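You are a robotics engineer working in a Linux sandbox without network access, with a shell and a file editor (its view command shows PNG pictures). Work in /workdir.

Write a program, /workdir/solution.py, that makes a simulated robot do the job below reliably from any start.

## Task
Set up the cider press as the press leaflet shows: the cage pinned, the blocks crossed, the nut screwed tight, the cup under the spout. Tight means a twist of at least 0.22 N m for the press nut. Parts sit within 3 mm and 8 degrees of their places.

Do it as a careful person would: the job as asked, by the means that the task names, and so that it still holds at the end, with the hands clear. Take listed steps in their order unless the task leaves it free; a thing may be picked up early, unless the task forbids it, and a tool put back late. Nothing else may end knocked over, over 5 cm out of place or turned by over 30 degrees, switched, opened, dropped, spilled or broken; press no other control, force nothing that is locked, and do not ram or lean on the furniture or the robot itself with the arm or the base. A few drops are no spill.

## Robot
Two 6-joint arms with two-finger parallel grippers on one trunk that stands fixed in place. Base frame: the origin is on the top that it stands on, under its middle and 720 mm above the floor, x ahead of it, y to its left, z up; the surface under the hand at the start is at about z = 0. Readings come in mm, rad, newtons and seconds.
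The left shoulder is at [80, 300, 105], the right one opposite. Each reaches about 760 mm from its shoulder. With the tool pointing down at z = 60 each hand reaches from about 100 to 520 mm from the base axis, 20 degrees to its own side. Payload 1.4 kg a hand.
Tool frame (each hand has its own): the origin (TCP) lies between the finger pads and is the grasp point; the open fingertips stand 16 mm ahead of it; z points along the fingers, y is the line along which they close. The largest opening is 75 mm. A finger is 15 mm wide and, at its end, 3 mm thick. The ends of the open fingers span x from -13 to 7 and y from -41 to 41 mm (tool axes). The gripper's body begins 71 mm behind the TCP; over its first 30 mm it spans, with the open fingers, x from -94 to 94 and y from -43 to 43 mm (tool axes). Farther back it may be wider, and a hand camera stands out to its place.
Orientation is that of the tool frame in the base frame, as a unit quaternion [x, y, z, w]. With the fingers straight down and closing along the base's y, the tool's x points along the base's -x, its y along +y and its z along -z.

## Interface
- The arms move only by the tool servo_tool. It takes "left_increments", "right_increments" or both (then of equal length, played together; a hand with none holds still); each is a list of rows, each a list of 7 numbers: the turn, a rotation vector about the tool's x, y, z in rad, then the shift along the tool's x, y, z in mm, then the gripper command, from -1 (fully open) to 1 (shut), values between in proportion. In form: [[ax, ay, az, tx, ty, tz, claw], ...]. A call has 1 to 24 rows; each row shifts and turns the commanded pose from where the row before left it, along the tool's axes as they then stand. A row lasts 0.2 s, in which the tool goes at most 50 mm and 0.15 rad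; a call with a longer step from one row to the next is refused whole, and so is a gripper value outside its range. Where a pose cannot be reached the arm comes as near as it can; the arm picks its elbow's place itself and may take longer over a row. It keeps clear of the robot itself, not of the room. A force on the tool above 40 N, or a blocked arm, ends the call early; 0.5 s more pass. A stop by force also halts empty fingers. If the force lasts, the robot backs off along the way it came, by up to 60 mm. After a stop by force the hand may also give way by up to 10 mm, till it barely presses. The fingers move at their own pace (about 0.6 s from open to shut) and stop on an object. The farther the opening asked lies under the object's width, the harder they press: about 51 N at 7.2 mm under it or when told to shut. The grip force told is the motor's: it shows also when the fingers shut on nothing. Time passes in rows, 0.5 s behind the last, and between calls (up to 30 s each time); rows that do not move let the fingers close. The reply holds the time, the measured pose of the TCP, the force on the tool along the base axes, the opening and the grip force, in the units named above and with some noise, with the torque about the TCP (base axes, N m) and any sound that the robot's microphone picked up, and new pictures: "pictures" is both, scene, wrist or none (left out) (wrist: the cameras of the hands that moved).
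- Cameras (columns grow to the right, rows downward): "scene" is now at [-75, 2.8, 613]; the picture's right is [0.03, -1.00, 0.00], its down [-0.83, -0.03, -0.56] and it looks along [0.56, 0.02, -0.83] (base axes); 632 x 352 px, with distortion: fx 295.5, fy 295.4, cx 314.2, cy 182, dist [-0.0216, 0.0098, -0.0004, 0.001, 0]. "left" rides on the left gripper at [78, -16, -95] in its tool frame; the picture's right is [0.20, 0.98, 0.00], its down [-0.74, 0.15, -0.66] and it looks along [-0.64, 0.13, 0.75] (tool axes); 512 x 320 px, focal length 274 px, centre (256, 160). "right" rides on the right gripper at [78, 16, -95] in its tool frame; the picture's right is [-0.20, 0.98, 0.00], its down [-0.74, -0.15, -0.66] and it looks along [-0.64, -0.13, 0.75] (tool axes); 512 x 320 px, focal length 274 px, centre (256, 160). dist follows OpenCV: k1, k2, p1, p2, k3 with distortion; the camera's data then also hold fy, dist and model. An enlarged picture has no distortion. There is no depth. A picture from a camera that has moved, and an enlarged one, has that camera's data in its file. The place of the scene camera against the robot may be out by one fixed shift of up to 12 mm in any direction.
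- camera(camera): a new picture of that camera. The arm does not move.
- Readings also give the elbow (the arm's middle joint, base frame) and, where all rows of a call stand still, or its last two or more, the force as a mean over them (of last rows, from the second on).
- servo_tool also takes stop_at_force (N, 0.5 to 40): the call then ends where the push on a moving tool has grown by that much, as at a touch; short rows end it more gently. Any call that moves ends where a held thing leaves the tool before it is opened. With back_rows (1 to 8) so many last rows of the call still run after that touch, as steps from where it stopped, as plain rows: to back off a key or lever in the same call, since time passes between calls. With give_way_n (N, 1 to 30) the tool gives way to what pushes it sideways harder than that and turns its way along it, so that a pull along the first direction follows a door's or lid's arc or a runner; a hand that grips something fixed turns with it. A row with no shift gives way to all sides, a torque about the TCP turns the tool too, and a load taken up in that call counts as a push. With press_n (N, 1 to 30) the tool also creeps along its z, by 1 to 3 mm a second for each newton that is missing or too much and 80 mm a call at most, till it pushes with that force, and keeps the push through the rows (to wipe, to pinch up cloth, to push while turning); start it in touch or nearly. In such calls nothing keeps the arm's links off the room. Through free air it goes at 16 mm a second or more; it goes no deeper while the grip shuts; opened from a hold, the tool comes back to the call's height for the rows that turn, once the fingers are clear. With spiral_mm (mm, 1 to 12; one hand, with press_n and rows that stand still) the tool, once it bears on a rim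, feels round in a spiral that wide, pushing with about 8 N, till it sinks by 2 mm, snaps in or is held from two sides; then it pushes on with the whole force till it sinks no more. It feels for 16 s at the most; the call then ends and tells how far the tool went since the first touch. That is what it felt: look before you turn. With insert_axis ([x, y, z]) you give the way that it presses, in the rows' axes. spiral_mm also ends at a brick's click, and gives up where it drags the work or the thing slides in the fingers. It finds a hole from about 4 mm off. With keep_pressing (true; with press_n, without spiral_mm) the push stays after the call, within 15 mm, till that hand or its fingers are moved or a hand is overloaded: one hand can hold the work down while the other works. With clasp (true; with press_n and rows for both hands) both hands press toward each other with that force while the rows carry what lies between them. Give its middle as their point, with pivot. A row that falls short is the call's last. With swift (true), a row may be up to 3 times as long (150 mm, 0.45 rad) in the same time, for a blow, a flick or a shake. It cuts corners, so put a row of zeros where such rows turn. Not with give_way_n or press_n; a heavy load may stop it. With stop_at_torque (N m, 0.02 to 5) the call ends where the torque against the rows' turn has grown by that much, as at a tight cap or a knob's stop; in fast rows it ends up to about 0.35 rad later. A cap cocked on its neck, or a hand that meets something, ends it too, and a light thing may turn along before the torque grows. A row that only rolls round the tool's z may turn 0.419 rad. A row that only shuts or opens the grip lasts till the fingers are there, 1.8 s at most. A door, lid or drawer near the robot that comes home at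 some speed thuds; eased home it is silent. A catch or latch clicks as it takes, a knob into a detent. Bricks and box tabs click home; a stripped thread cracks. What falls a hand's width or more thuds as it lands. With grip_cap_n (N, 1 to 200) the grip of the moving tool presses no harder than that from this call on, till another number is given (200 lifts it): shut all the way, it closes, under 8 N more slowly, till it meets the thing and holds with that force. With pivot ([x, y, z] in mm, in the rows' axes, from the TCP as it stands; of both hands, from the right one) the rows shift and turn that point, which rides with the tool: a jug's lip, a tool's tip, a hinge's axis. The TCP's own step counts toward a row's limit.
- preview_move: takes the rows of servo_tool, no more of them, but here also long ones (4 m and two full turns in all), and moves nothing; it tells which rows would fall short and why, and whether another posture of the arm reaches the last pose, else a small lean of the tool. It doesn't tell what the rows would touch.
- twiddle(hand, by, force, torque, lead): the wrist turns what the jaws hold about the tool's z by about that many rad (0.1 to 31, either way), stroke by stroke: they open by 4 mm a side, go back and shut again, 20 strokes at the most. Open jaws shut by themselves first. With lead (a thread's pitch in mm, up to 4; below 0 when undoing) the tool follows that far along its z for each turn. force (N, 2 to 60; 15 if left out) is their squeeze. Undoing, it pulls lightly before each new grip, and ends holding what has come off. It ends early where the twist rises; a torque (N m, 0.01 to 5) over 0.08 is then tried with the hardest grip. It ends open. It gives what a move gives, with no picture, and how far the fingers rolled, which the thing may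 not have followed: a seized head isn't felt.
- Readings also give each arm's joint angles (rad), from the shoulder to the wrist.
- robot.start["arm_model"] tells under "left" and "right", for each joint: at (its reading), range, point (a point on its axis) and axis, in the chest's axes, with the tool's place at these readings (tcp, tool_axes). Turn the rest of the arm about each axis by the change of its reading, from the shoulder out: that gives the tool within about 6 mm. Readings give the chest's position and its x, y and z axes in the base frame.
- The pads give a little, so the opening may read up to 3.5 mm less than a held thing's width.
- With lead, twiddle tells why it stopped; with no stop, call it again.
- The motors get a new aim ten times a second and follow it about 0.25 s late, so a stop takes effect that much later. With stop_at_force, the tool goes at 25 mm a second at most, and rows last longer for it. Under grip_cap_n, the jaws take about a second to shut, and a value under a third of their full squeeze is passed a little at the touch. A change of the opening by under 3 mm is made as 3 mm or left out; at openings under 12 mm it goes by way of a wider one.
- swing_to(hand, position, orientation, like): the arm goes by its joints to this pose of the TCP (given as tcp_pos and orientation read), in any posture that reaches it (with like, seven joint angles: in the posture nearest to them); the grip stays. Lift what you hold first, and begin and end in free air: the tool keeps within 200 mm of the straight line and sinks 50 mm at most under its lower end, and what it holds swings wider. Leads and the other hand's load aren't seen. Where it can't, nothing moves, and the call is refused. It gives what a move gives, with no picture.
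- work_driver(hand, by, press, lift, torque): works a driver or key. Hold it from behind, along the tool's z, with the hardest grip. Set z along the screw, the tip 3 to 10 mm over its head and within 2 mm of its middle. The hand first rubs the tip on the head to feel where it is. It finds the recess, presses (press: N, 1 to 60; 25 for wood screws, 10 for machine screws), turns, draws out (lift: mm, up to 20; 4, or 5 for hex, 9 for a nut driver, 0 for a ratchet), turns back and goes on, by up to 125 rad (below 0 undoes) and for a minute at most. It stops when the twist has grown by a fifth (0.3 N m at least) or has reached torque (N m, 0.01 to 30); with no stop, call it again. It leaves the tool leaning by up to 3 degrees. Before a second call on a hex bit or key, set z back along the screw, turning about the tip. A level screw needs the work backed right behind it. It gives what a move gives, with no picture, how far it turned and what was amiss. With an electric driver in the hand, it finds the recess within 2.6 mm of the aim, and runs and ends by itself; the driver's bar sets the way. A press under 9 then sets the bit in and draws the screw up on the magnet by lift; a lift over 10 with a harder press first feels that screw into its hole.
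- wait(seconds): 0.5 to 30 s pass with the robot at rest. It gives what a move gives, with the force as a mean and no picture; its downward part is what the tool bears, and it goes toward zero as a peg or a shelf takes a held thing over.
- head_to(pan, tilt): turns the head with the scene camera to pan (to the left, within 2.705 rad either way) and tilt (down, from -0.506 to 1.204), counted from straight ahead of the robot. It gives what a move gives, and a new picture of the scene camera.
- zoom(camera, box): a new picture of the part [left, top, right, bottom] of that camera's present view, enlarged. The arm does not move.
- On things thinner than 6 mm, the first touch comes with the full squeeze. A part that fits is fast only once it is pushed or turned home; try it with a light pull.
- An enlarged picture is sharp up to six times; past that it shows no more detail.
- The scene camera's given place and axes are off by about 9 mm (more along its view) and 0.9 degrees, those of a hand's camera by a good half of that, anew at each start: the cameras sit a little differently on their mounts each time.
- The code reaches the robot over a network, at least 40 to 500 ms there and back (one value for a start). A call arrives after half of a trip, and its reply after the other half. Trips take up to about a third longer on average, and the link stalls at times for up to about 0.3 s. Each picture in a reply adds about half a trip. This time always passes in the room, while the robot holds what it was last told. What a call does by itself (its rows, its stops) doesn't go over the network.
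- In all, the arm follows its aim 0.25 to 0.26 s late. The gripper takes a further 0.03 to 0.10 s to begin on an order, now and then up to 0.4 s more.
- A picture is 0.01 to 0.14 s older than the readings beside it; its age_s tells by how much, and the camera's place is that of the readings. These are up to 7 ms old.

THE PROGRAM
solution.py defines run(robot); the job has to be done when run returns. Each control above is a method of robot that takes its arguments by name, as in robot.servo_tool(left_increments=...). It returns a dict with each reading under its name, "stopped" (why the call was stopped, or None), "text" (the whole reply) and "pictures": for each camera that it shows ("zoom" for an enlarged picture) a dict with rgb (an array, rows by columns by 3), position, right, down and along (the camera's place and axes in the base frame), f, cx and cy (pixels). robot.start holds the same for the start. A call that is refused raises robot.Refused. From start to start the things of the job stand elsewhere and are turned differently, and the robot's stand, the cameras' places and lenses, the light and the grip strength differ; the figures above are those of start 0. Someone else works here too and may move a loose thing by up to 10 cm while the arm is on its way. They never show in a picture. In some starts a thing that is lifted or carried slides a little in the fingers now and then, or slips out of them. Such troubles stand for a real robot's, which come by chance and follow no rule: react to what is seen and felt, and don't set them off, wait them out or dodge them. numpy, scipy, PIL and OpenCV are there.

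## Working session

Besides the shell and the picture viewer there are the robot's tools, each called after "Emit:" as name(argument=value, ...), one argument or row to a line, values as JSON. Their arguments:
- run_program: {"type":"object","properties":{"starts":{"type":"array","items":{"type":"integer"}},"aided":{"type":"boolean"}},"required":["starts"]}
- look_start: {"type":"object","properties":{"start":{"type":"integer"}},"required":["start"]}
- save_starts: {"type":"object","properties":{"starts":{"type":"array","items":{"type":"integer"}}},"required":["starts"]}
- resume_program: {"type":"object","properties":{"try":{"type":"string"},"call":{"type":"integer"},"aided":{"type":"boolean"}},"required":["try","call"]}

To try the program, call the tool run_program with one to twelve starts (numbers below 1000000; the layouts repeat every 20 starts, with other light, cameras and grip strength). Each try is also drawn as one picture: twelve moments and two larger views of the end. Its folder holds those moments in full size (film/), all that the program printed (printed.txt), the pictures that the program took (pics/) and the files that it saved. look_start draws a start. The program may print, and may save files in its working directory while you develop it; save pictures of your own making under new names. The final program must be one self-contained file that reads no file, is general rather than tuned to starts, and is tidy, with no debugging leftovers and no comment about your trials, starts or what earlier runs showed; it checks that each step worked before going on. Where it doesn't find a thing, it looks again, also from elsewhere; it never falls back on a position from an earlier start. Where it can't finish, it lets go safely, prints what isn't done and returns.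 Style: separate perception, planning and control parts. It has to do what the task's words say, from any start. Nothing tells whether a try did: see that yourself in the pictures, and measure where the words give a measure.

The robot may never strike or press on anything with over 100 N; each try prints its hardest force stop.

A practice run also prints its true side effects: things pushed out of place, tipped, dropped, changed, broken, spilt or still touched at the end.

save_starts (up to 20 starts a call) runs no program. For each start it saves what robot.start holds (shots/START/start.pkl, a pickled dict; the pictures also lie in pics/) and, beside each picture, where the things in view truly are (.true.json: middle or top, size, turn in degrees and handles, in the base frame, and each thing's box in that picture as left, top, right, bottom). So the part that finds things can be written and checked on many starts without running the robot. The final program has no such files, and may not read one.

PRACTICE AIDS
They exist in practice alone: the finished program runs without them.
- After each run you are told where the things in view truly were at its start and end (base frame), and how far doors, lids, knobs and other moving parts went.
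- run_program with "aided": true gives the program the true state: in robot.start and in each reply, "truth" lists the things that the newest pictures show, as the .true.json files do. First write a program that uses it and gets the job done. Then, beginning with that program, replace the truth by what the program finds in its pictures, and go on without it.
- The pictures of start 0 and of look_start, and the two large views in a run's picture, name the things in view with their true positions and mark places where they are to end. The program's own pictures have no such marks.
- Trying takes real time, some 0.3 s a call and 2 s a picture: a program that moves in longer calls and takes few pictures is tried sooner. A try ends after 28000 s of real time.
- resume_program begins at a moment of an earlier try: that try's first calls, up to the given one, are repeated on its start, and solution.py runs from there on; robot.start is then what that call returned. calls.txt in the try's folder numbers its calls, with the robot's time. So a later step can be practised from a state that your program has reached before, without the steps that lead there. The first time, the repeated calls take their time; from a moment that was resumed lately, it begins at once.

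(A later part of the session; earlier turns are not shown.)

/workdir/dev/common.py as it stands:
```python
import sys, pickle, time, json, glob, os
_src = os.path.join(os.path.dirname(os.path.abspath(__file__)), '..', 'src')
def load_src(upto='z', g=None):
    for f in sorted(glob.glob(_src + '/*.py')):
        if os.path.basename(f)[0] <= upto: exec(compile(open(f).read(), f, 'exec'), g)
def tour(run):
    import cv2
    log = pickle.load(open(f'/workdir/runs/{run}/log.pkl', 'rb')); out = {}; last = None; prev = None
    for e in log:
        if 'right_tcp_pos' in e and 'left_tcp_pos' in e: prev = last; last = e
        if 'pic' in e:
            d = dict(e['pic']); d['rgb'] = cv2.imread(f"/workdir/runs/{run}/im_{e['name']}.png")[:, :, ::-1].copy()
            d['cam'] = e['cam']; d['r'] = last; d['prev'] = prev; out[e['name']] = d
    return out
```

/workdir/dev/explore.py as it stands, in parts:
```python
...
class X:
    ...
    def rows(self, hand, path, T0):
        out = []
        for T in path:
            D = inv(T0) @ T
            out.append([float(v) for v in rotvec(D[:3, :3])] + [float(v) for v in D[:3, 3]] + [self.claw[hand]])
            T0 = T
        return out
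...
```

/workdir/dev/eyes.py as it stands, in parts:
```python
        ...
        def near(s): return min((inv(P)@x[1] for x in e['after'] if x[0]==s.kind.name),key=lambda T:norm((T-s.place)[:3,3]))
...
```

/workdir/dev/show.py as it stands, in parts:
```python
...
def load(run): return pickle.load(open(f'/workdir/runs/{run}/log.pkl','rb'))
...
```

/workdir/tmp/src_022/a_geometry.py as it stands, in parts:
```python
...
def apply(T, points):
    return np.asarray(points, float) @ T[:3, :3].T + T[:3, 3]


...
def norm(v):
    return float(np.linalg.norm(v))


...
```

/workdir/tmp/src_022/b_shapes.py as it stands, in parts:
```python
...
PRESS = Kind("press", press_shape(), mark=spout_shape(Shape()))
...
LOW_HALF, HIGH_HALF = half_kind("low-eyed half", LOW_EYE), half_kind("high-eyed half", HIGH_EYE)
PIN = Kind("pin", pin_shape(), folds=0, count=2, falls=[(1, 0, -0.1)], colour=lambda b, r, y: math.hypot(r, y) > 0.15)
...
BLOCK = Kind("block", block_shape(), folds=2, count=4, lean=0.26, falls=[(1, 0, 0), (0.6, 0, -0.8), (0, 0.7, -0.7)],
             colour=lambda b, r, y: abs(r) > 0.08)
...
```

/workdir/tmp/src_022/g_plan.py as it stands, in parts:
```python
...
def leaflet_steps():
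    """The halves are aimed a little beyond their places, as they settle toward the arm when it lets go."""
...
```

```bash
cd /workdir; cat src/e_world.py
```

```text
# ======================================================================================
# Perception: one estimate of the cameras, the arms' errors and the things
# ======================================================================================

class Filter:
    """A Kalman filter over named poses and vectors. A pose's error is a twist in its own axes.
    A linear function of the errors is a list of terms (name, matrix)."""

    def __init__(self):
        self.value, self.slot, self.cov = {}, {}, np.zeros((0, 0))

    def add(self, key, value, cov):
        if key not in self.slot:
            self.slot[key] = slice(len(self.cov), len(self.cov) + len(cov))
            self.cov = np.pad(self.cov, (0, len(cov)))
        self.value[key] = value
        self.fade(key, 0.0, cov)

    def fade(self, key, keep, cov):
        """Keeps a share of an error and adds an independent one."""
        slot = self.slot[key]
        self.cov[slot] *= keep
        self.cov[:, slot] *= keep
        self.cov[slot, slot] += cov

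    def matrix(self, terms):
        H = np.zeros((len(terms[0][1]), len(self.cov)))
        for key, block in terms:
            H[:, self.slot[key]] += block
        return H

    def shake(self, terms, cov):
        """Adds one error that several values share; the terms tell what it does to each."""
        G = self.matrix([(key, block.T) for key, block in terms])
        self.cov += G.T @ cov @ G

    def spread(self, terms):
        H = self.matrix(terms)
        return H @ self.cov @ H.T

    def redefine(self, key, value, terms):
        A = np.eye(len(self.cov))
        A[self.slot[key]] = self.matrix(terms)
        self.value[key], self.cov = value, A @ self.cov @ A.T

    def update(self, terms, information, drive):
        """Takes in a measurement of the terms; `drive` is its information times its value."""
        H = self.matrix(terms)
        shared = self.cov @ H.T
        gain = shared @ np.linalg.inv(np.eye(len(H)) + information @ H @ shared)
        step, cov = gain @ drive, self.cov - gain @ information @ shared.T
        self.cov = (cov + cov.T) / 2
        for key, value in self.value.items():
            change = step[self.slot[key]]
            self.value[key] = moved(value, change) if value.ndim == 2 else value + change


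class Thing:
    def __init__(self, kind):
        self.kind, self.shape, self.hand = kind, kind.shape, None
        self.lost, self.fallen = False, False  # not where it was believed to be; slipped out of the fingers
        self.fitted, self.turns = kind is PRESS, 0.0  # a part of the press; how far it has been screwed on
        self.seated = False  # its height and level are known from what it lies on
        self.share, self.shown = 0.0, False  # how much of it the last picture could show, and whether it did
        self.misses = 0  # pictures in a row that lacked it
        self.evidence, self.doubted = 1.0, False  # how well it showed when found; a better find may take its place


def read_pose(readings, hand):
    return pose(readings[hand + "_tcp_pos"], Rotation.from_quat(readings[hand + "_orientation"]).as_matrix())


def error_basis(q):
    """How offsets, gain errors and sag turn into errors of the joint angles."""
    sag = np.zeros((6, 3))
    sag[1, 0], sag[2, 1], sag[3, 2] = math.sin(q[1]), math.sin(q[1] + q[2]), math.sin(q[1] + q[2] + q[3])
    return np.hstack([np.eye(6), np.diag(q - [0, 0.4, 1.4, 1, np.pi / 2, 0]), sag])


class World:
    """Where everything truly is, as far as the readings and the pictures tell."""

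    PLAY, JOINT_ERRORS = variances(0.6, 0.003), np.diag([0.012] * 3 + [0.048] * 3 + [0.01] * 6 + [0.012] * 3) ** 2

    def __init__(self, start):
        self.filter, self.things, self.told_mount, self.told_shift = Filter(), [], {}, {hand: [] for hand in SIDE}
        self.read, self.q, self.gap, self.head = {}, {}, {}, np.array(start["pictures"]["scene"]["position"])
        self.table = pose([300, 0, 0])
        self.filter.add("scene", np.eye(4), variances(11.0, 0.012))
        for hand in SIDE:
            turn = read_pose(start, hand)[:3, :3].T @ Picture(start["pictures"][hand], hand).told[:3, :3]
            self.told_mount[hand] = pose(CAMERA_AT * [1, SIDE[hand], 1], turn)
            self.filter.add((hand, "mount"), self.told_mount[hand], variances([3.5, 3.5, 5], 0.007))
            self.filter.add((hand, "joints"), np.zeros(15), self.JOINT_ERRORS)
            self.filter.add((hand, "foot"), np.eye(4), variances(20.0, 0.012))
            self.filter.add((hand, "play"), np.zeros(6), self.PLAY)
        self.take(start)
        for hand in SIDE:  # where an arm starts, its tool's place is read about right
            self.filter.update(self.place_terms(hand, self.q[hand]), np.eye(3) / 3 ** 2, np.zeros(3))

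    def take(self, readings):
        for hand in SIDE:
            self.gap[hand] = readings[hand + "_finger_gap"]
            self.arm_at(hand, read_pose(readings, hand), np.delete(readings[hand + "_joint angles"], 2))

    def take_picture(self, picture):
        """A hand's picture tells where that arm has come to rest, but for a fixed shift against its readings."""
        hand = picture.camera
        T = picture.told @ inv(self.told_mount[hand])
        self.told_shift[hand].append((T - self.read[hand])[:3, 3])
        self.arm_at(hand, shifted(T, -np.median(self.told_shift[hand], axis=0)), self.q[hand])

    def arm_at(self, hand, T, q):
        way = twist_between(self.read.get(hand, T), T)
        way = norm(way[:3]) + 150 * norm(way[3:])
        keep = math.exp(-way / 150) * (0.97 if way > 1 else 1)
        self.filter.value[hand, "play"] *= keep
        self.filter.fade((hand, "play"), keep, (1 - keep ** 2) * self.PLAY)
        exact = inverse(hand, T)
        self.read[hand], self.q[hand] = T, q if exact is None or abs(exact - q).max() > 0.1 else exact

    # ---- the arms

    def joint_error(self, hand, q):
        return error_basis(q) @ self.filter.value[hand, "joints"]

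    def frames(self, hand, q):
        """The frames of the joints and the tool at these readings, with the arm's lasting errors."""
        return [self.filter.value[hand, "foot"] @ F for F in link_frames(hand, q + self.joint_error(hand, q))]

    def tool(self, hand):
        return moved(self.frames(hand, self.q[hand])[-1], self.filter.value[hand, "play"])

    def joints(self, hand):
        return inverse(hand, self.frames(hand, self.q[hand])[-1], stretch=True)

    def joints_to_read(self, hand, T):
        """The joint angles that the arm reads when its tool is truly at a pose."""
        q = inverse(hand, inv(self.filter.value[hand, "foot"]) @ T, stretch=True)
        return q - self.joint_error(hand, q - self.joint_error(hand, q))

    def pose_to_read(self, hand, T):
        return forward(hand, self.joints_to_read(hand, moved(T, -self.filter.value[hand, "play"])))

    def tool_terms(self, hand, q=None):
        """The tool's twist about the base origin, now or at other readings."""
        q = self.q[hand] if q is None else q
        frames = self.frames(hand, q)
        return [((hand, "joints"), joint_twists(hand, frames) @ error_basis(q)), ((hand, "play"), adjoint(frames[-1])),
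                ((hand, "foot"), adjoint(self.filter.value[hand, "foot"]))]

    def place_terms(self, hand, q):
        return [(key, adjoint(inv(self.frames(hand, q)[-1]))[:3] @ J) for key, J in self.tool_terms(hand, q)]

    def doubt(self, hand, T=None):
        """The standard error of the tool's place, now or at another pose."""
        q = self.q[hand] if T is None else self.joints_to_read(hand, T)
        return math.sqrt(np.linalg.eigvalsh(self.filter.spread(self.place_terms(hand, q)))[2])

    def distrust(self, hand):
        """Takes in that an arm may not be where it is believed to be."""
        self.filter.fade((hand, "joints"), 1.0, 0.15 * self.JOINT_ERRORS)

    def robot_solids(self, hands=SIDE):
        return Solids.joined([solids for hand in hands for solids in (
            arm_solids(hand, self.joints(hand)), gripper_solids(hand, round(self.gap[hand])).at(self.tool(hand)))])

    # ---- the cameras

    def eye(self, picture):
        if picture.camera == "scene":
            return picture.told @ self.filter.value["scene"]
        return self.tool(picture.camera) @ self.filter.value[picture.camera, "mount"]

    def eye_terms(self, picture):
        own = adjoint(self.eye(picture))
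        if picture.camera == "scene":
            return [("scene", own)]
        return self.tool_terms(picture.camera) + [((picture.camera, "mount"), own)]

    # ---- the things

    def of_kind(self, *kinds):
        return [thing for thing in self.things if thing.kind in kinds]

    def pose(self, thing):
        T = self.filter.value[thing]
        return self.tool(thing.hand) @ T if thing.hand else T

    def centre(self, thing):
        return apply(self.pose(thing), thing.shape.centre)

    def solids(self, thing):
        return thing.shape.solids.at(self.pose(thing))

    def seen_terms(self, thing, picture):
        """The twist of a thing against a picture's eye, in the thing's axes."""
        A = adjoint(inv(self.pose(thing)))
        carried = self.tool_terms(thing.hand) if thing.hand else []
        return ([(thing, np.eye(6))] + [(key, A @ J) for key, J in carried]
                + [(key, -A @ J) for key, J in self.eye_terms(picture)])

    def slack(self, thing, shift, turn=None):
        """A covariance for a thing's pose; a held thing turns about the pads. A round thing's spin is left as it is."""
        turn = shift / thing.shape.levers if turn is None else np.ones(3) * turn
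        pivot = apply(inv(self.filter.value[thing]), PAD) if thing.hand else thing.shape.centre
        return about(pivot, variances(shift, turn * [1, 1, 1 if thing.kind.folds else 1e-3]))

    def loosen(self, thing, shift, turn=None):
        free = np.array([1, 1, 0.1, 0.1, 0.1, 1]) if thing.seated else np.ones(6)
        self.filter.fade(thing, 1.0, self.slack(thing, shift, turn) * np.outer(free, free))

    def jolt(self, shift, turn):
        """The press may have slid on the table, with all that is fitted to it."""
        for press in self.of_kind(PRESS):
            terms = [(thing, adjoint(inv(self.pose(thing)) @ self.pose(press))) for thing in self.things if thing.fitted]
            self.filter.shake(terms, variances([shift, shift, 0], [0, 0, turn]))

    def add(self, kind, T):
        thing = Thing(kind)
        self.filter.add(thing, T, self.slack(thing, 30, 0.15))
        self.things.append(thing)
        return thing

    def turn_frame(self, thing, spin):
        """Names a thing's pose anew, after a known turn or one that leaves it the same."""
        self.filter.redefine(thing, self.filter.value[thing] @ spin, [(thing, adjoint(inv(spin)))])

    def attach(self, thing, hand, grip):
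        """From now on the thing rides with the tool, which aimed at this pose on it; the fingers have centred it."""
        off = apply(inv(self.tool(hand)) @ self.pose(thing) @ grip, PAD) - PAD
        in_hand = pose(off * [1, 0, 1]) @ inv(grip)
        thing.hand, thing.fitted, thing.seated, thing.evidence, thing.doubted = hand, False, False, 1.0, False
        A = adjoint(inv(in_hand) @ pose(PAD))
        self.filter.add(thing, in_hand, A @ variances([1.3, 0.5, 1.3], [0.02, 0.03, 0.03]) @ A.T)

    def detach(self, thing):
        T = self.pose(thing)
        terms = [(thing, np.eye(6))] + [(key, adjoint(inv(T)) @ J) for key, J in self.tool_terms(thing.hand)]
        thing.hand = None
        self.filter.redefine(thing, T, terms)
        self.loosen(thing, 0.7, 0.02)

    def measure(self, terms, fit, picture, floor=0.25):
        """Takes in a fit. The floor stands for the errors of the shape itself."""
        shape, eye = fit.shape, self.eye(picture)
        depth = norm(apply(fit.pose, shape.centre) - eye[:3, 3])
        error = sighting_cov(shape, fit.pose, eye, floor, floor * depth / shape.radius, 1.5 * floor / shape.levers)
        soften = np.linalg.inv(np.eye(6) + fit.information @ error)
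        self.filter.update(terms, soften @ fit.information, soften @ fit.drive)

    def table_room(self, points):
        """How far inside the table's edges these points lie."""
        planes = TABLE.solids.at(self.table).planes[0]
        sides = planes[abs(planes[:, 2]) < 0.5]
        return -(points[..., :2] @ sides[:, :2].T + sides[:, 3]).max(-1)

    def ground(self, points):
        boards = [self.solids(board) for board in self.of_kind(*BOARDS)]
        return Solids.joined(boards).top_under(points) if boards else np.zeros(len(points))

    def touch_down(self, thing, ground, error):
        """Takes in that a thing touches a ground, which is given as a function of points."""
        T = self.pose(thing)
        points = apply(T, thing.shape.skin)
        gaps = points[:, 2] - ground(points)
        lowest = (adjoint(inv(pose(points[gaps.argmin()]))) @ adjoint(T))[2:3]
        self.filter.update([(thing, lowest)], np.array([[error ** -2]]), np.array([-gaps.min() * error ** -2]))

    def seat(self, thing, press, height):
        """Takes in that a thing lies level at a height over the foot of the press."""
        T, information = inv(self.pose(press)) @ self.pose(thing), np.diag(np.array([0.3, 0.004, 0.004]) ** -2)
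        terms = [(thing, adjoint(pose(R=T[:3, :3]))[2:5]), (press, -adjoint(pose(-T[:3, 3]))[2:5])]
        self.filter.update(terms, information, information @ [height - T[2, 3], T[1, 2], -T[0, 2]])
        thing.seated = True

    def rest(self, thing):
        """Takes in that a thing rests on the table, on a board or in a pin holder."""
        self.touch_down(thing, lambda points: 6.0, 8.0)
        T = self.pose(thing)
        points = apply(T, thing.shape.skin[thing.shape.skin[:, 2] < 5])
        heights = np.array([self.ground(points + [x, y, 0]) for x, y in ((0, 0), (8, 0), (-8, 0), (0, 8), (0, -8))])
        if thing.kind not in PARTS:
            height, errors = 0.0, [0.3, 0.002, 0.002]
        elif thing.kind is PIN and tilt(T) < 0.3:
            height, errors = BOARD_TOP, [1.0, 0.02, 0.02]
        elif np.ptp(heights) < 2 and tilt(T) < 0.14:
            height, errors = heights.mean(), [4.0, 0.012, 0.012]
        else:
            return self.touch_down(thing, lambda points: self.ground(points).clip(max=17), 5.0)
        information = np.diag(np.array(errors) ** -2.0)
        self.filter.update([(thing, adjoint(pose(R=T[:3, :3]))[2:5])], information,
                           information @ [height - T[2, 3], T[1, 2], -T[0, 2]])
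```

```bash
cd /workdir; sed -n 1,110p src/b_shapes.py | grep -n "class Solids" -A62; grep -n "def link_solids" -A48 src/b_shapes.py; grep -n "def gripper_solids" -B2 -A6 src/b_shapes.py; sed -n 303,374p src/g_plan.py
```

```text
23:class Solids:
24-    """Convex solids as arrays of corners and of face planes; each has a ball round it and a wanted slack."""
25-
26-    def __init__(self, corners, planes, centres, radii, slack):
27-        self.corners, self.planes, self.centres, self.radii, self.slack = corners, planes, centres, radii, slack
28-
29-    @staticmethod
30-    def padded(arrays, axis):
31-        size = max(a.shape[axis] for a in arrays)
32-        return [np.take(a, np.arange(size) % a.shape[axis], axis) for a in arrays]
33-
34-    @staticmethod
35-    def around(clouds, slack):
36-        planes = [np.unique(ConvexHull(c).equations.round(4), axis=0) for c in clouds]
37-        centres = np.array([(c.min(0) + c.max(0)) / 2 for c in clouds])
38-        radii = np.array([np.linalg.norm(c - m, axis=1).max() for c, m in zip(clouds, centres)])
39-        return Solids(np.array(Solids.padded(clouds, 0)), np.array(Solids.padded(planes, 0)), centres, radii,
40-                      np.array(slack, float))
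41-
42-    @staticmethod
43-    def joined(parts):
44-        return Solids(np.vstack(Solids.padded([p.corners for p in parts], 1)),
45-                      np.vstack(Solids.padded([p.planes for p in parts], 1)), np.vstack([p.centres for p in parts]),
46-                      np.hstack([p.radii for p in parts]), np.hstack([p.slack for p in parts]))
47-
48-    def at(self, T):
49-        return Solids(apply(T, self.corners), self.planes @ inv(T), apply(T, self.centres), self.radii, self.slack)
50-
51-    def gap_to(self, other, most=30.0):
52-        """A lower bound of the free distance between the two sets, less their slack; `most` at the most."""
53-        slack = self.slack[:, None] + other.slack
54-        apart = np.linalg.norm(self.centres[:, None] - other.centres, axis=-1) - self.radii[:, None] - other.radii
55-        i, k = np.nonzero(apart - slack < most)
56-        mine, theirs = self.planes[i], other.planes[k]
57-        gaps = ((theirs[..., :3] @ self.corners[i].transpose(0, 2, 1)).min(2) + theirs[..., 3]).max(1) - slack[i, k]
58-        near = gaps < most
59-        back = (mine[near, :, :3] @ other.corners[k[near]].transpose(0, 2, 1)).min(2) + mine[near, :, 3]
60-        return np.maximum(gaps[near], back.max(1) - slack[i, k][near]).min(initial=most)
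61-
62-    def hide(self, points, eye_at, margin=0.0):
63-        """Which points these solids, grown by the margin, hide from the eye."""
64-        rays = points - eye_at
65-        along = rays @ (self.centres - eye_at).T
66-        length = (rays ** 2).sum(1)[:, None]
67-        share = np.clip(along / length, 0, 1)
68-        miss = ((self.centres - eye_at) ** 2).sum(1) - 2 * share * along + share ** 2 * length
69-        ray, solid = np.nonzero(miss < (self.radii + max(margin, 0)) ** 2)
70-        height = (self.planes[..., :3] @ eye_at + self.planes[..., 3] - margin)[solid]
71-        rate = (self.planes[solid, :, :3] @ rays[ray, :, None])[..., 0]
72-        cut = -height / np.where(abs(rate) < 1e-9, 1e-9, rate)
73-        enter, leave = np.where(rate < 0, cut, 0).max(1), np.where(rate >= 0, cut, 1).min(1)
74-        result = np.zeros(len(points), bool)
75-        result[ray[np.maximum(enter, 0) < np.minimum(leave, 1)]] = True
76-        return result
77-
78-    def top_under(self, points):
79-        """The height of the highest solid under or over each point, and 0 where there is none."""
80-        side = self.planes[..., :2] @ points[:, :2].T + self.planes[..., 3:]
81-        rise = self.planes[..., 2:3]
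82-        cut = -side / np.where(abs(rise) < 1e-6, 1e-6, rise)
83-        top, foot = np.where(rise > -1e-6, cut, np.inf).min(1), np.where(rise > -1e-6, -np.inf, cut).max(1)
84-        return np.where(top > foot, top, 0).max(0)
85-
355:def link_solids():
356-    """The solids that ride with each of the first five joints, in that joint's frame."""
357-    links = [Shape() for _ in range(5)]
358-    links[0].brick((-38, 55), (-42, 42), (-60, 36), slack=5)
359-    links[1].brick((-26, 26), (-30, 30), (30, 200), slack=8)
360-    links[1].brick((-36, 36), (-46, 46), (185, 300), slack=8)
361-    links[2].brick((-88, 20), (-36, 36), (-30, 75), slack=8)
362-    links[2].brick((-84, -36), (-26, 26), (75, 210), slack=8)
363-    links[2].brick((-92, -28), (-38, 38), (200, 277), slack=8)
364-    links[3].brick((-85, 34), (-38, 38), (0, 104), slack=6)
365-    links[4].brick((-42, 42), (-33, 33), (-32, 30), slack=6)
366-    return [s.finish().solids for s in links]
367-
368-
369-def housing_solids():
370-    """The first joint's housing as it truly is; the arm keeps its own hand clear of a larger box."""
371-    s = Shape()
372-    s.solid([[x, y, z] for x, z in ((-38, -60), (40, -60), (40, 10), (18, 33), (-38, 33)) for y in (-40, 40)], slack=10)
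373-    return s.finish().solids
374-
375-
376-def table_shape():
377-    s = Shape()
378-    s.prism([(-400, -600), (400, -600), (400, 400), (200, 600), (-400, 600)], -25, 0, weights=(0, 0, 1), skip=(4,))
379-    return s.finish()
380-
381-
382-def feet_shape():
383-    """The plates on which the arms stand."""
384-    s = Shape()
385-    for y in (300, -300):
386-        s.box(23.8, 93.3, y - 98.7, y + 98.7, 0, 3, weights=(0.5, 0, 1), look=DARK)
387-    return s.finish()
388-
389-
390-def stand_solids():
391-    """The feet of both arms and the column of the head."""
392-    s = Shape()
393-    for y in (300, -300):
394-        s.brick((22, 96), (y - 101, y + 101), (0, 4), slack=2)
395-        s.brick((22, 98), (y - 40, y + 40), (0, 60), slack=4)
396-    s.cylinder(50, 0, 20, slack=5)
397-    s.solid([[x + dx, y, z] for x, z in ((0, 0), (-110, 480)) for dx in (-45, 35) for y in (-40, 40)], slack=10)
398-    return s.finish().solids
399-
400-
401-PIN_HOLDERS = ((-94.5, -109.5), (-39.5, -109.5))
402-FINGERS = {side: finger_shape(side) for side in (1, -1)}
403-PALMS = {hand: palm_solids(hand) for hand in SIDE}
411-
412-@functools.lru_cache(64)
413:def gripper_solids(hand, gap):
414-    return Solids.joined([fingers_shape(gap).solids, PALMS[hand]])
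415-
416-
417-def arm_solids(hand, q):
418-    return Solids.joined([link.at(F) for link, F in zip([HOUSING, *LINKS[1:]], link_frames(hand, q))])
419-

    def spots(self, thing, down=None):
        """Free and level places where a thing may be put down, upright or with another of its directions down: a few
        for each heading. An upright pin needs a holder."""
        world, shape, lying = self.world, thing.shape, down is not None
        others = Solids.joined([STAND] + [world.solids(t) for t in world.things if t is not thing and t.kind not in BOARDS])
        if thing.kind is PIN and not lying:
            holders = [world.pose(board) @ pose([*at, BOARD_TOP]) for board in world.of_kind(CAGE_BOARD) for at in PIN_HOLDERS]
            yield from (T for T in holders if shape.solids.at(T).gap_to(others) > 5)
            return
        grid = np.array([[x, y, 0.0] for x in range(150, 500, 25) for y in range(-450, 451, 25)])
        stance = pose(R=facing_down(down) if lying else None)
        stance = shifted(stance, -apply(stance, shape.centre) * [1, 1, 0] - apply(stance, shape.hull)[:, 2].min() * UP)
        foot = shape.skin[apply(stance, shape.skin)[:, 2] < 5][::3]
        regions = ([290, 40, 0], 3), ([250, -330, 0], 5), (world.centre(thing) * [1, 1, 0], 6)
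        room = 30 if lying else 15
        for turn in turns(12)[:12 if lying else 12 // (thing.kind.folds or 12)]:
            taken = []
            for middle, count in regions if len(world.of_kind(*BOARDS)) == 2 else regions[:1]:
                for point in grid[np.argsort(np.linalg.norm(grid - middle, axis=1))[:200]]:
                    if len(taken) < count and all(norm(point - other) > 60 for other in taken):
                        T = shifted(turn @ stance, point)
                        if shape.solids.at(shifted(T, 5 * UP)).gap_to(others, room + 1) > room:
                            heights = np.array([world.ground(apply(T, foot) + 10 * spin[:3, 0]) for spin in turns(4)])
                            if np.ptp(heights) < 2.5:
                                taken.append(point)
                                yield shifted(T, heights.mean() * UP)

    def choices(self, thing):
        most = USUAL_LEAN if tilt(self.world.pose(thing)) < 0.35 else RIGHTING_LEAN
        return [(hand, grip) for hand in SIDE for grip in grips(thing.kind, most)]

    def taking(self, pick, limit=np.inf):
        """The best way just to take a thing; None if there is none."""
        return next((Transfer(*found, pick) for found in cheapest([pick], self.choices(pick.thing), limit)), None)

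    def transfer(self, pick, place, ahead=()):
        """The best way to bring a thing to a site, with a stop on the table if need be; None if there is none.
        If solids are ahead, it always stops, where they will leave it within reach."""
        thing, choices = pick.thing, self.choices(pick.thing)
        best = None if ahead else next((Transfer(*found, pick) for found in cheapest([place, pick], choices)), None)
        if best and (thing.kind is PIN or best.cost < self.REGRIP_COST + 1):
            return best
        firsts, seconds = ([found for hand in SIDE for found in cheapest([site], [c for c in choices if c[0] == hand], count=14)]
                           for site in (pick, place))
        for spot in self.spots(thing) if firsts and seconds else ():
            limit = (best.cost if best else np.inf) - self.REGRIP_COST
            site = self.spot_site(thing, spot, ahead=ahead)
            for later, _, _ in cheapest([site, place], [f[1:] for f in seconds], limit - min(f[0] for f in firsts)):
                for cost, hand, grip in cheapest([site, pick], [f[1:] for f in firsts], limit - later):
                    best = Transfer(cost + later + self.REGRIP_COST, hand, grip, pick, spot)
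        return best

    def layings(self, pick, down):
        """Ways to take a fallen thing and to let it go with one of its directions down, as (cost, hand, grip, site)."""
        thing, downs = pick.thing, np.array([spin[:3, :3] @ unit(down) for spin in pick.spins])
        usable = [grip for grip in grips(thing.kind, ANY_LEAN) if (downs @ grip.tool[:3, 2]).max() > LEAST_DIP]
        firsts = [found[1:] for hand in SIDE for found in cheapest([pick], [(hand, grip) for grip in usable], count=20)]
        for site in (self.spot_site(thing, spot) for spot in self.spots(thing, down)) if firsts else ():
            yield from ((*found, site) for found in cheapest([site, pick], firsts))

    def tipping(self, pick):
        """How to let a fallen thing go so that it tips toward upright; None if there is no way."""
        for down in pick.thing.kind.tips:
            found = sorted(self.layings(pick, down), key=lambda f: f[0]) if -down[2] > pick.goal()[2, 2] + 0.4 else ()
            for cost, hand, grip, site in found:
                return Transfer(cost + 2 * self.REGRIP_COST, hand, grip, pick, site.goal())

    def turning_round(self, pick, place):
        """How to lay a fallen thing down elsewhere so that a transfer suits it; None if there is no way."""
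        found = [(cost + later[0], hand, grip, site) for cost, hand, grip, site in self.layings(pick, -pick.goal()[2, :3])
                 for later in cheapest([site], self.choices(pick.thing))]
```

```bash
cd /workdir; grep -n "def palm_solids" -A16 src/b_shapes.py; grep -n "def finger_shape" -A22 src/b_shapes.py | grep -n slack; cat dev/state.py; cat dev/pivot.py | head -40; cat dev/fake.py | tail -50
```

```text
345:def palm_solids(hand):
346-    """In tool axes: the finger rails, the motor, and the camera on its stalk."""
347-    s = Shape()
348-    s.brick((-94, 8), (-45, 45), (-62, -90), slack=3)
349-    s.cylinder(30, -145, -90, (-44, 0), slack=4)
350-    s.brick((-20, 85), sorted((6 * SIDE[hand], -22 * SIDE[hand])), (-113, -128), slack=5)
351-    s.brick((74, 108), sorted((SIDE[hand], -33 * SIDE[hand])), (-97, -130), slack=5)
352-    return s.finish().solids
353-
354-
355-def link_solids():
356-    """The solids that ride with each of the first five joints, in that joint's frame."""
357-    links = [Shape() for _ in range(5)]
358-    links[0].brick((-38, 55), (-42, 42), (-60, 36), slack=5)
359-    links[1].brick((-26, 26), (-30, 30), (30, 200), slack=8)
360-    links[1].brick((-36, 36), (-46, 46), (185, 300), slack=8)
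361-    links[2].brick((-88, 20), (-36, 36), (-30, 75), slack=8)
14:339-        s.solid(np.vstack([A, B]), slack=(0, 0.5, 1.5, 2)[n])
16:341-             for y in (3, 27)], slack=3)
23:348-    s.brick((-94, 8), (-45, 45), (-62, -90), slack=3)
"""state(run, call): the job's estimate at a logged moment, on the kinematic stand-in"""
import sys; sys.path.insert(0,'/workdir/dev')
exec(open('/workdir/dev/fake.py').read().split("if __name__")[0])
def state(run,call):
    LOG,EV=pickle.load(open(f'/workdir/runs/{run}/log.pkl','rb')); sid=int(run.split('start')[1])%20
    R,J=setup(sid); W=J.world; W.things=[]
    ops=[e for e in EV if e['tag']=='op' and e['call']<=call]; e=ops[-1]
    for n,T,h,lost,fitted,tn,fallen in e['after']:
        t=W.add(BY[n],T); t.lost,t.fitted,t.turns=lost,fitted,tn
    for h in SIDE:
        if 'joints' in e: W.filter.value[h,'joints']=e['joints'][h]; W.filter.value[h,'foot']=e['feet'][h] if 'feet' in e else np.eye(4); continue
        A,b=[],[]
        for o in ops[-120:]:
            r=next(c[2] for c in LOG[o['call']::-1] if h+'_tcp_pos' in c[2]); q=inverse(h,read_pose(r,h)); q2=inverse(h,o['tools'][h])
            if q is not None and q2 is not None: A.append(error_basis(q)); b.append(q2-q)
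        A=np.vstack(A); b=np.hstack(b); W.filter.value[h,'joints']=np.linalg.solve(A.T@A+0.3*np.eye(15),A.T@b)
    for h in SIDE: R.T[h]=forward(h,PARK); W.arm_at(h,R.T[h],PARK)
    W.filter.cov*=1e-4
    return R,J,LOG,EV
"""pivot.py PART N: would a tilt leeway for hemmed loads find true pivots, and no false ones?"""
import sys,glob; sys.path.insert(0,'/workdir/dev')
from perc import *
runs=sorted(os.path.basename(r) for p in ('020','021','022') for r in glob.glob(f'/workdir/runs/{p}_*'))[int(sys.argv[1])::int(sys.argv[2])]
rows=[]
for run in runs:
    R=Replay(run)
    for e in R.EV:
        if e.get('op')!='observe' or len(e['args'])<2: continue
        i=e['call']; held=[k for k,r in enumerate(e['before']) if r[2]]
        if not held or len(e['before'])!=len(e['after']): continue
        k=held[0]; n,T,hand=e['after'][k][:3]; kind=BY[n]
        oth=Solids.joined([BY[r[0]].shape.solids.at(r[1]) for j,r in enumerate(e['after']) if j!=k and not r[3]]+[STAND])
        if kind.shape.solids.at(T).gap_to(oth,8)>=6: continue
        tr=true_of(R.LOG[i][2].get('truth',[]),n,apply(T,CENTRE[n]))
        if not tr: continue
        cam,d=list(R.reply(i)['pictures'].items())[0]; cam='scene' if cam=='zoom' else cam
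        if cam=='scene': continue
        P=Picture(d,cam); tool=e['tools'][hand]; gap=next(R.LOG[j][2][hand+'_finger_gap'] for j in range(i,0,-1) if hand+'_finger_gap' in R.LOG[j][2])
        bl=[(fingers_shape(gap).solids.at(tool),1.5),(oth,-0.3)]; piv=apply(inv(T)@tool,PAD); ax=(inv(T)@tool)[:3,1]
        c0=about(piv,variances(0.7,0.012)); f0=Fit(kind.shape,T,P,e['eye'],c0,bl)
        c1=np.zeros((6,6)); c1[3:,3:]=np.outer(ax,ax)
        fs=[Fit(kind.shape,T,P,e['eye'],c0+about(piv,variances(0.5,0.2*np.array([1,1,1 if kind.folds else 1e-3]))),bl)] if f0.match<0.7 else [f0]
        f1=max(fs,key=lambda f:f.match)
        rows.append((run,i,n,f0.match,f1.match,np.degrees(tilt(T)),np.degrees(tilt(f1.pose)),tr['tilt'],len(f0.samples),len(f1.samples)))
pickle.dump(rows,open(f'/workdir/tmp/pivot{sys.argv[1]}.pkl','wb'))
    def __init__(s,sid):
        s.start=pickle.load(open(f'/workdir/shots/{sid}/start.pkl','rb')); s.T={h:read_pose(s.start,h) for h in SIDE}; s.gap={h:75. for h in SIDE}; s.clock=0; s.width=0; s.calls=0; s.pics=0; s.torque=lambda:0
    def servo_tool(s,left_increments=None,right_increments=None,**kw):
        for h,rows in (('left',left_increments),('right',right_increments)):
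            if not rows: continue
            assert 1<=len(rows)<=24,len(rows)
            for r in rows:
                assert norm(r[:3])<=0.15 and norm(r[3:6])<=50,r
                s.T[h]=moved(s.T[h],np.array(r[3:6]+r[:3])); q=inverse(h,s.T[h]); assert joint_room(q)>-0.01,(h,q)
                s.gap[h]=max(37.5*(1-r[6]),s.width if r[6]==1 else 0)
            s.clock+=0.2*len(rows)
        s.clock+=0.65; s.calls+=1; out={'stopped':'the torque grew' if 'stop_at_torque' in kw and s.torque() else None,'clock':s.clock,'text':''}
        for h in SIDE:
            T=s.T[h]
            for _ in range(4): T=T@inv(braced(h,T,*s.J.arms.borne[h]))@s.T[h]
            out.update({h+'_tcp_pos':T[:3,3],h+'_orientation':Rotation.from_matrix(T[:3,:3]).as_quat(),h+'_finger_gap':s.gap[h],h+'_joint angles':np.insert(inverse(h,T),2,0),h+'_wrist_torque':[0,0,s.torque()],h+'_ft_force':[0,0,0]})
        return out
def seat(W,t):
    pts=apply(W.pose(t),t.shape.skin); W.filter.value[t]=shifted(W.pose(t),-UP*(pts[:,2]-W.ground(pts).clip(max=17 if t.kind is PLATE else 10)).min())
def setup(sid,log=None):
    R=Fake(sid); J=R.J=Job(R); W=J.world; V=J.watcher; log=[] if log is None else log
    for n,T in pickle.load(open(f'/workdir/tmp/L{sid}.pkl','rb')): W.add(BY[n],T)
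    for t in W.things:
        if t.kind in PARTS: seat(W,t)
    V.unseen=V.unseen[:0]; W.table=pose((W.pose(J.press())[:3,3]+[27,86,0])*[1,1,0])
    def pic(*a): R.pics+=1; R.clock+=0.5; return True
    def observe(p,focus=(),most=0): W.filter.cov*=0.3; return list(focus)
    V.survey=V.search_fall=V.aim_head=V.hand_picture=V.scene_picture=V.table_picture=V.find_turn=pic; V.calibrate=lambda p:0; V.observe=observe
    g=J.arms.shut
    def shut(hand,grip,sq): R.width=grip.width; return g(hand,grip,sq)
    J.arms.shut=shut; u=J.arms.set_gap
    def set_gap(hand,gap):
        if gap: R.width=0
        u(hand,gap)
    J.arms.set_gap=set_gap; tk=J.skills.take
    def take(p):
        if p.spot is not None or p.cost>2.5: log.append('%s:%s%.1f%s'%(p.thing.kind.name[:4],p.hand[0],p.cost,'' if p.spot is None else ' via'))
        tk(p)
    J.skills.take=take; st=J.planner.stroke; si=J.planner.stir
    def stroke(n): r=st(n); log.append('%s%.0f'%(r[0][0],np.degrees(r[3]))); return r
    def stir(n): r=si(n); log.append('stir %s%.2f'%(r[0][0],math.acos(-r[1][2,2]))); return r
    J.planner.stroke,J.planner.stir=stroke,stir; vw=J.planner.view
    def view(h,p,d=330.): q=vw(h,p,d); log.append('v'+h[0]+'-'*(q is None)); return q
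    J.planner.view=view
    R.torque=lambda: 0.8*any(t.turns and W.pose(t)[2,3]<W.pose(J.press())[2,3]+NUT_SEAT for t in W.things)
    return R,J
if __name__=='__main__':
    MOST_TROUBLES=3
    for sid in map(int,sys.argv[1:]):
        log=[]; R,J=setup(sid,log); t=time.process_time(); J.run(); print(sid,'clock %.0f calls %d pics %d cpu %.0f'%(R.clock,R.calls,R.pics,time.process_time()-t),' '.join(log),flush=True)
```

```bash
cd /workdir/dev; export OMP_NUM_THREADS=1 OPENBLAS_NUM_THREADS=1; sed -n 1,25p show.py; cat > cage.py <<'EOF'
from show import *
import glob
steps=leaflet_steps(); rows=[]
for f in sorted(glob.glob('/workdir/runs/0[12][0-5]_*/log.pkl')):
    run=f.split('/')[-2]
    if run[:3] not in('015','020','021','022'): continue
    LOG,EV=load(run); worst=0; tw=0; last=None
    for k,e in enumerate(EV):
        if e['tag']=='op': last=e
        if e['tag']=='<review' and last:
            A=last['after']; P=[r[1] for r in A if r[0]==PRESS.name]
            if not P: continue
            P=P[0]; near=lambda kind,r0: [r[1] for r in A if r[0]==kind.name and norm((r[1]-P)[:2,3])<r0 and r[1][2,3]>40]
            if len(near(PIN,100))<2 or near(BLOCK,60): continue
            for s in steps[:2]:
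                for T in near(s.kind,16):
                    c=s.kind.shape.centre; worst=max(worst,norm((apply(T,c)-apply(P@s.place,c))[:2]))
    rows.append((round(worst,2),run))
print(sorted(rows)[::-1][:14]); print(np.round(np.quantile([r[0] for r in rows],[.25,.5,.75,.9]),2), LOW_HALF.shape.centre)
EOF
python3 cage.py
```

```text
"""show.py RUN [from to]: lists the calls and events of a recorded try"""
import sys; sys.path.insert(0,'/workdir/dev')
from common import *
load_src('z', globals())
from dims import KINDS as TK
np.set_printoptions(precision=1, suppress=True, linewidth=170)
TRUE={'low-eyed cage half':LOW_HALF,'high-eyed cage half':HIGH_HALF,'locking pin':PIN,'half-moon lid':LID,'pressing block':BLOCK,'thrust plate':PLATE,'thrust washer':WASHER,'tasting cup':CUP,'press nut':NUT,'cider press':PRESS}
CENTRE={k.name:np.array(TK[n][1],float) for n,k in TRUE.items() if n in TK}
CENTRE.update({'press':np.array([-12.0,0,104.5]),'nut':np.array([0,0,13.]),'cup':np.array([0,0,19.]),'pin':np.array([0,0,35.]),'washer':np.array([0,0,5.]),'plate':np.array([0,0,6.]),'block':np.array([0,0,11.])})
BY={k.name:k for k in KINDS}; NAME={k.name:n for n,k in TRUE.items()}
def true_of(truth,kind,c):
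    ts=[t for t in truth if t['name']==NAME.get(kind)]
    return min(ts,key=lambda t:norm(np.array(t['centre'])-c),default=None)
def load(run): return pickle.load(open(f'/workdir/runs/{run}/log.pkl','rb'))
def v(x,d=0): return '('+' '.join('%.*f'%(d,a) for a in x)+')'
def line(i,c):
    name,kw,r=c; s='%3d'%i+(' '+name[:6] if name!='servo_tool' else '')
    for h in SIDE:
        if h+'_increments' in kw and 'refused' not in r:
            R=np.array(kw[h+'_increments']); s+=' t%.0f %s n%d d%.1f %s F%s g%.1f'%(r['clock'],h[0],len(R),norm(R[:,3:6].sum(0)),v(r[h+'_tcp_pos'],1),v(r[h+'_ft_force']),r[h+'_finger_gap'])
            if os.environ.get('TQ'): s+=' M%s a%.3f'%(v(r[h+'_wrist_torque'],2),heading(read_pose(r,h)))
    s+=''.join(' %s=%s'%(k[:9],x) for k,x in kw.items() if 'incr' not in k and k not in('box','camera'))
    if r.get('stopped'): s+=' STOP '+r['stopped'][:90]
    if 'refused' in r: s+=' REFUSED '+r['refused']
    if r.get('text'): s+=' '.join(l for l in r['text'].split('\n') if 'sound' in l or 'heard' in l)[:100]
[(2.87, '022_start88'), (2.16, '015_start2'), (1.67, '021_start88'), (1.61, '015_start75'), (1.43, '015_start4'), (1.32, '022_start70'), (1.31, '020_start85'), (1.28, '022_start69'), (1.27, '020_start99'), (1.26, '020_start86'), (1.23, '021_start78'), (1.18, '015_start3'), (1.17, '022_start61'), (1.13, '020_start80')]
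[0.6 0.8 1.2 1.4] [ 0.  34.7 42.5]
```

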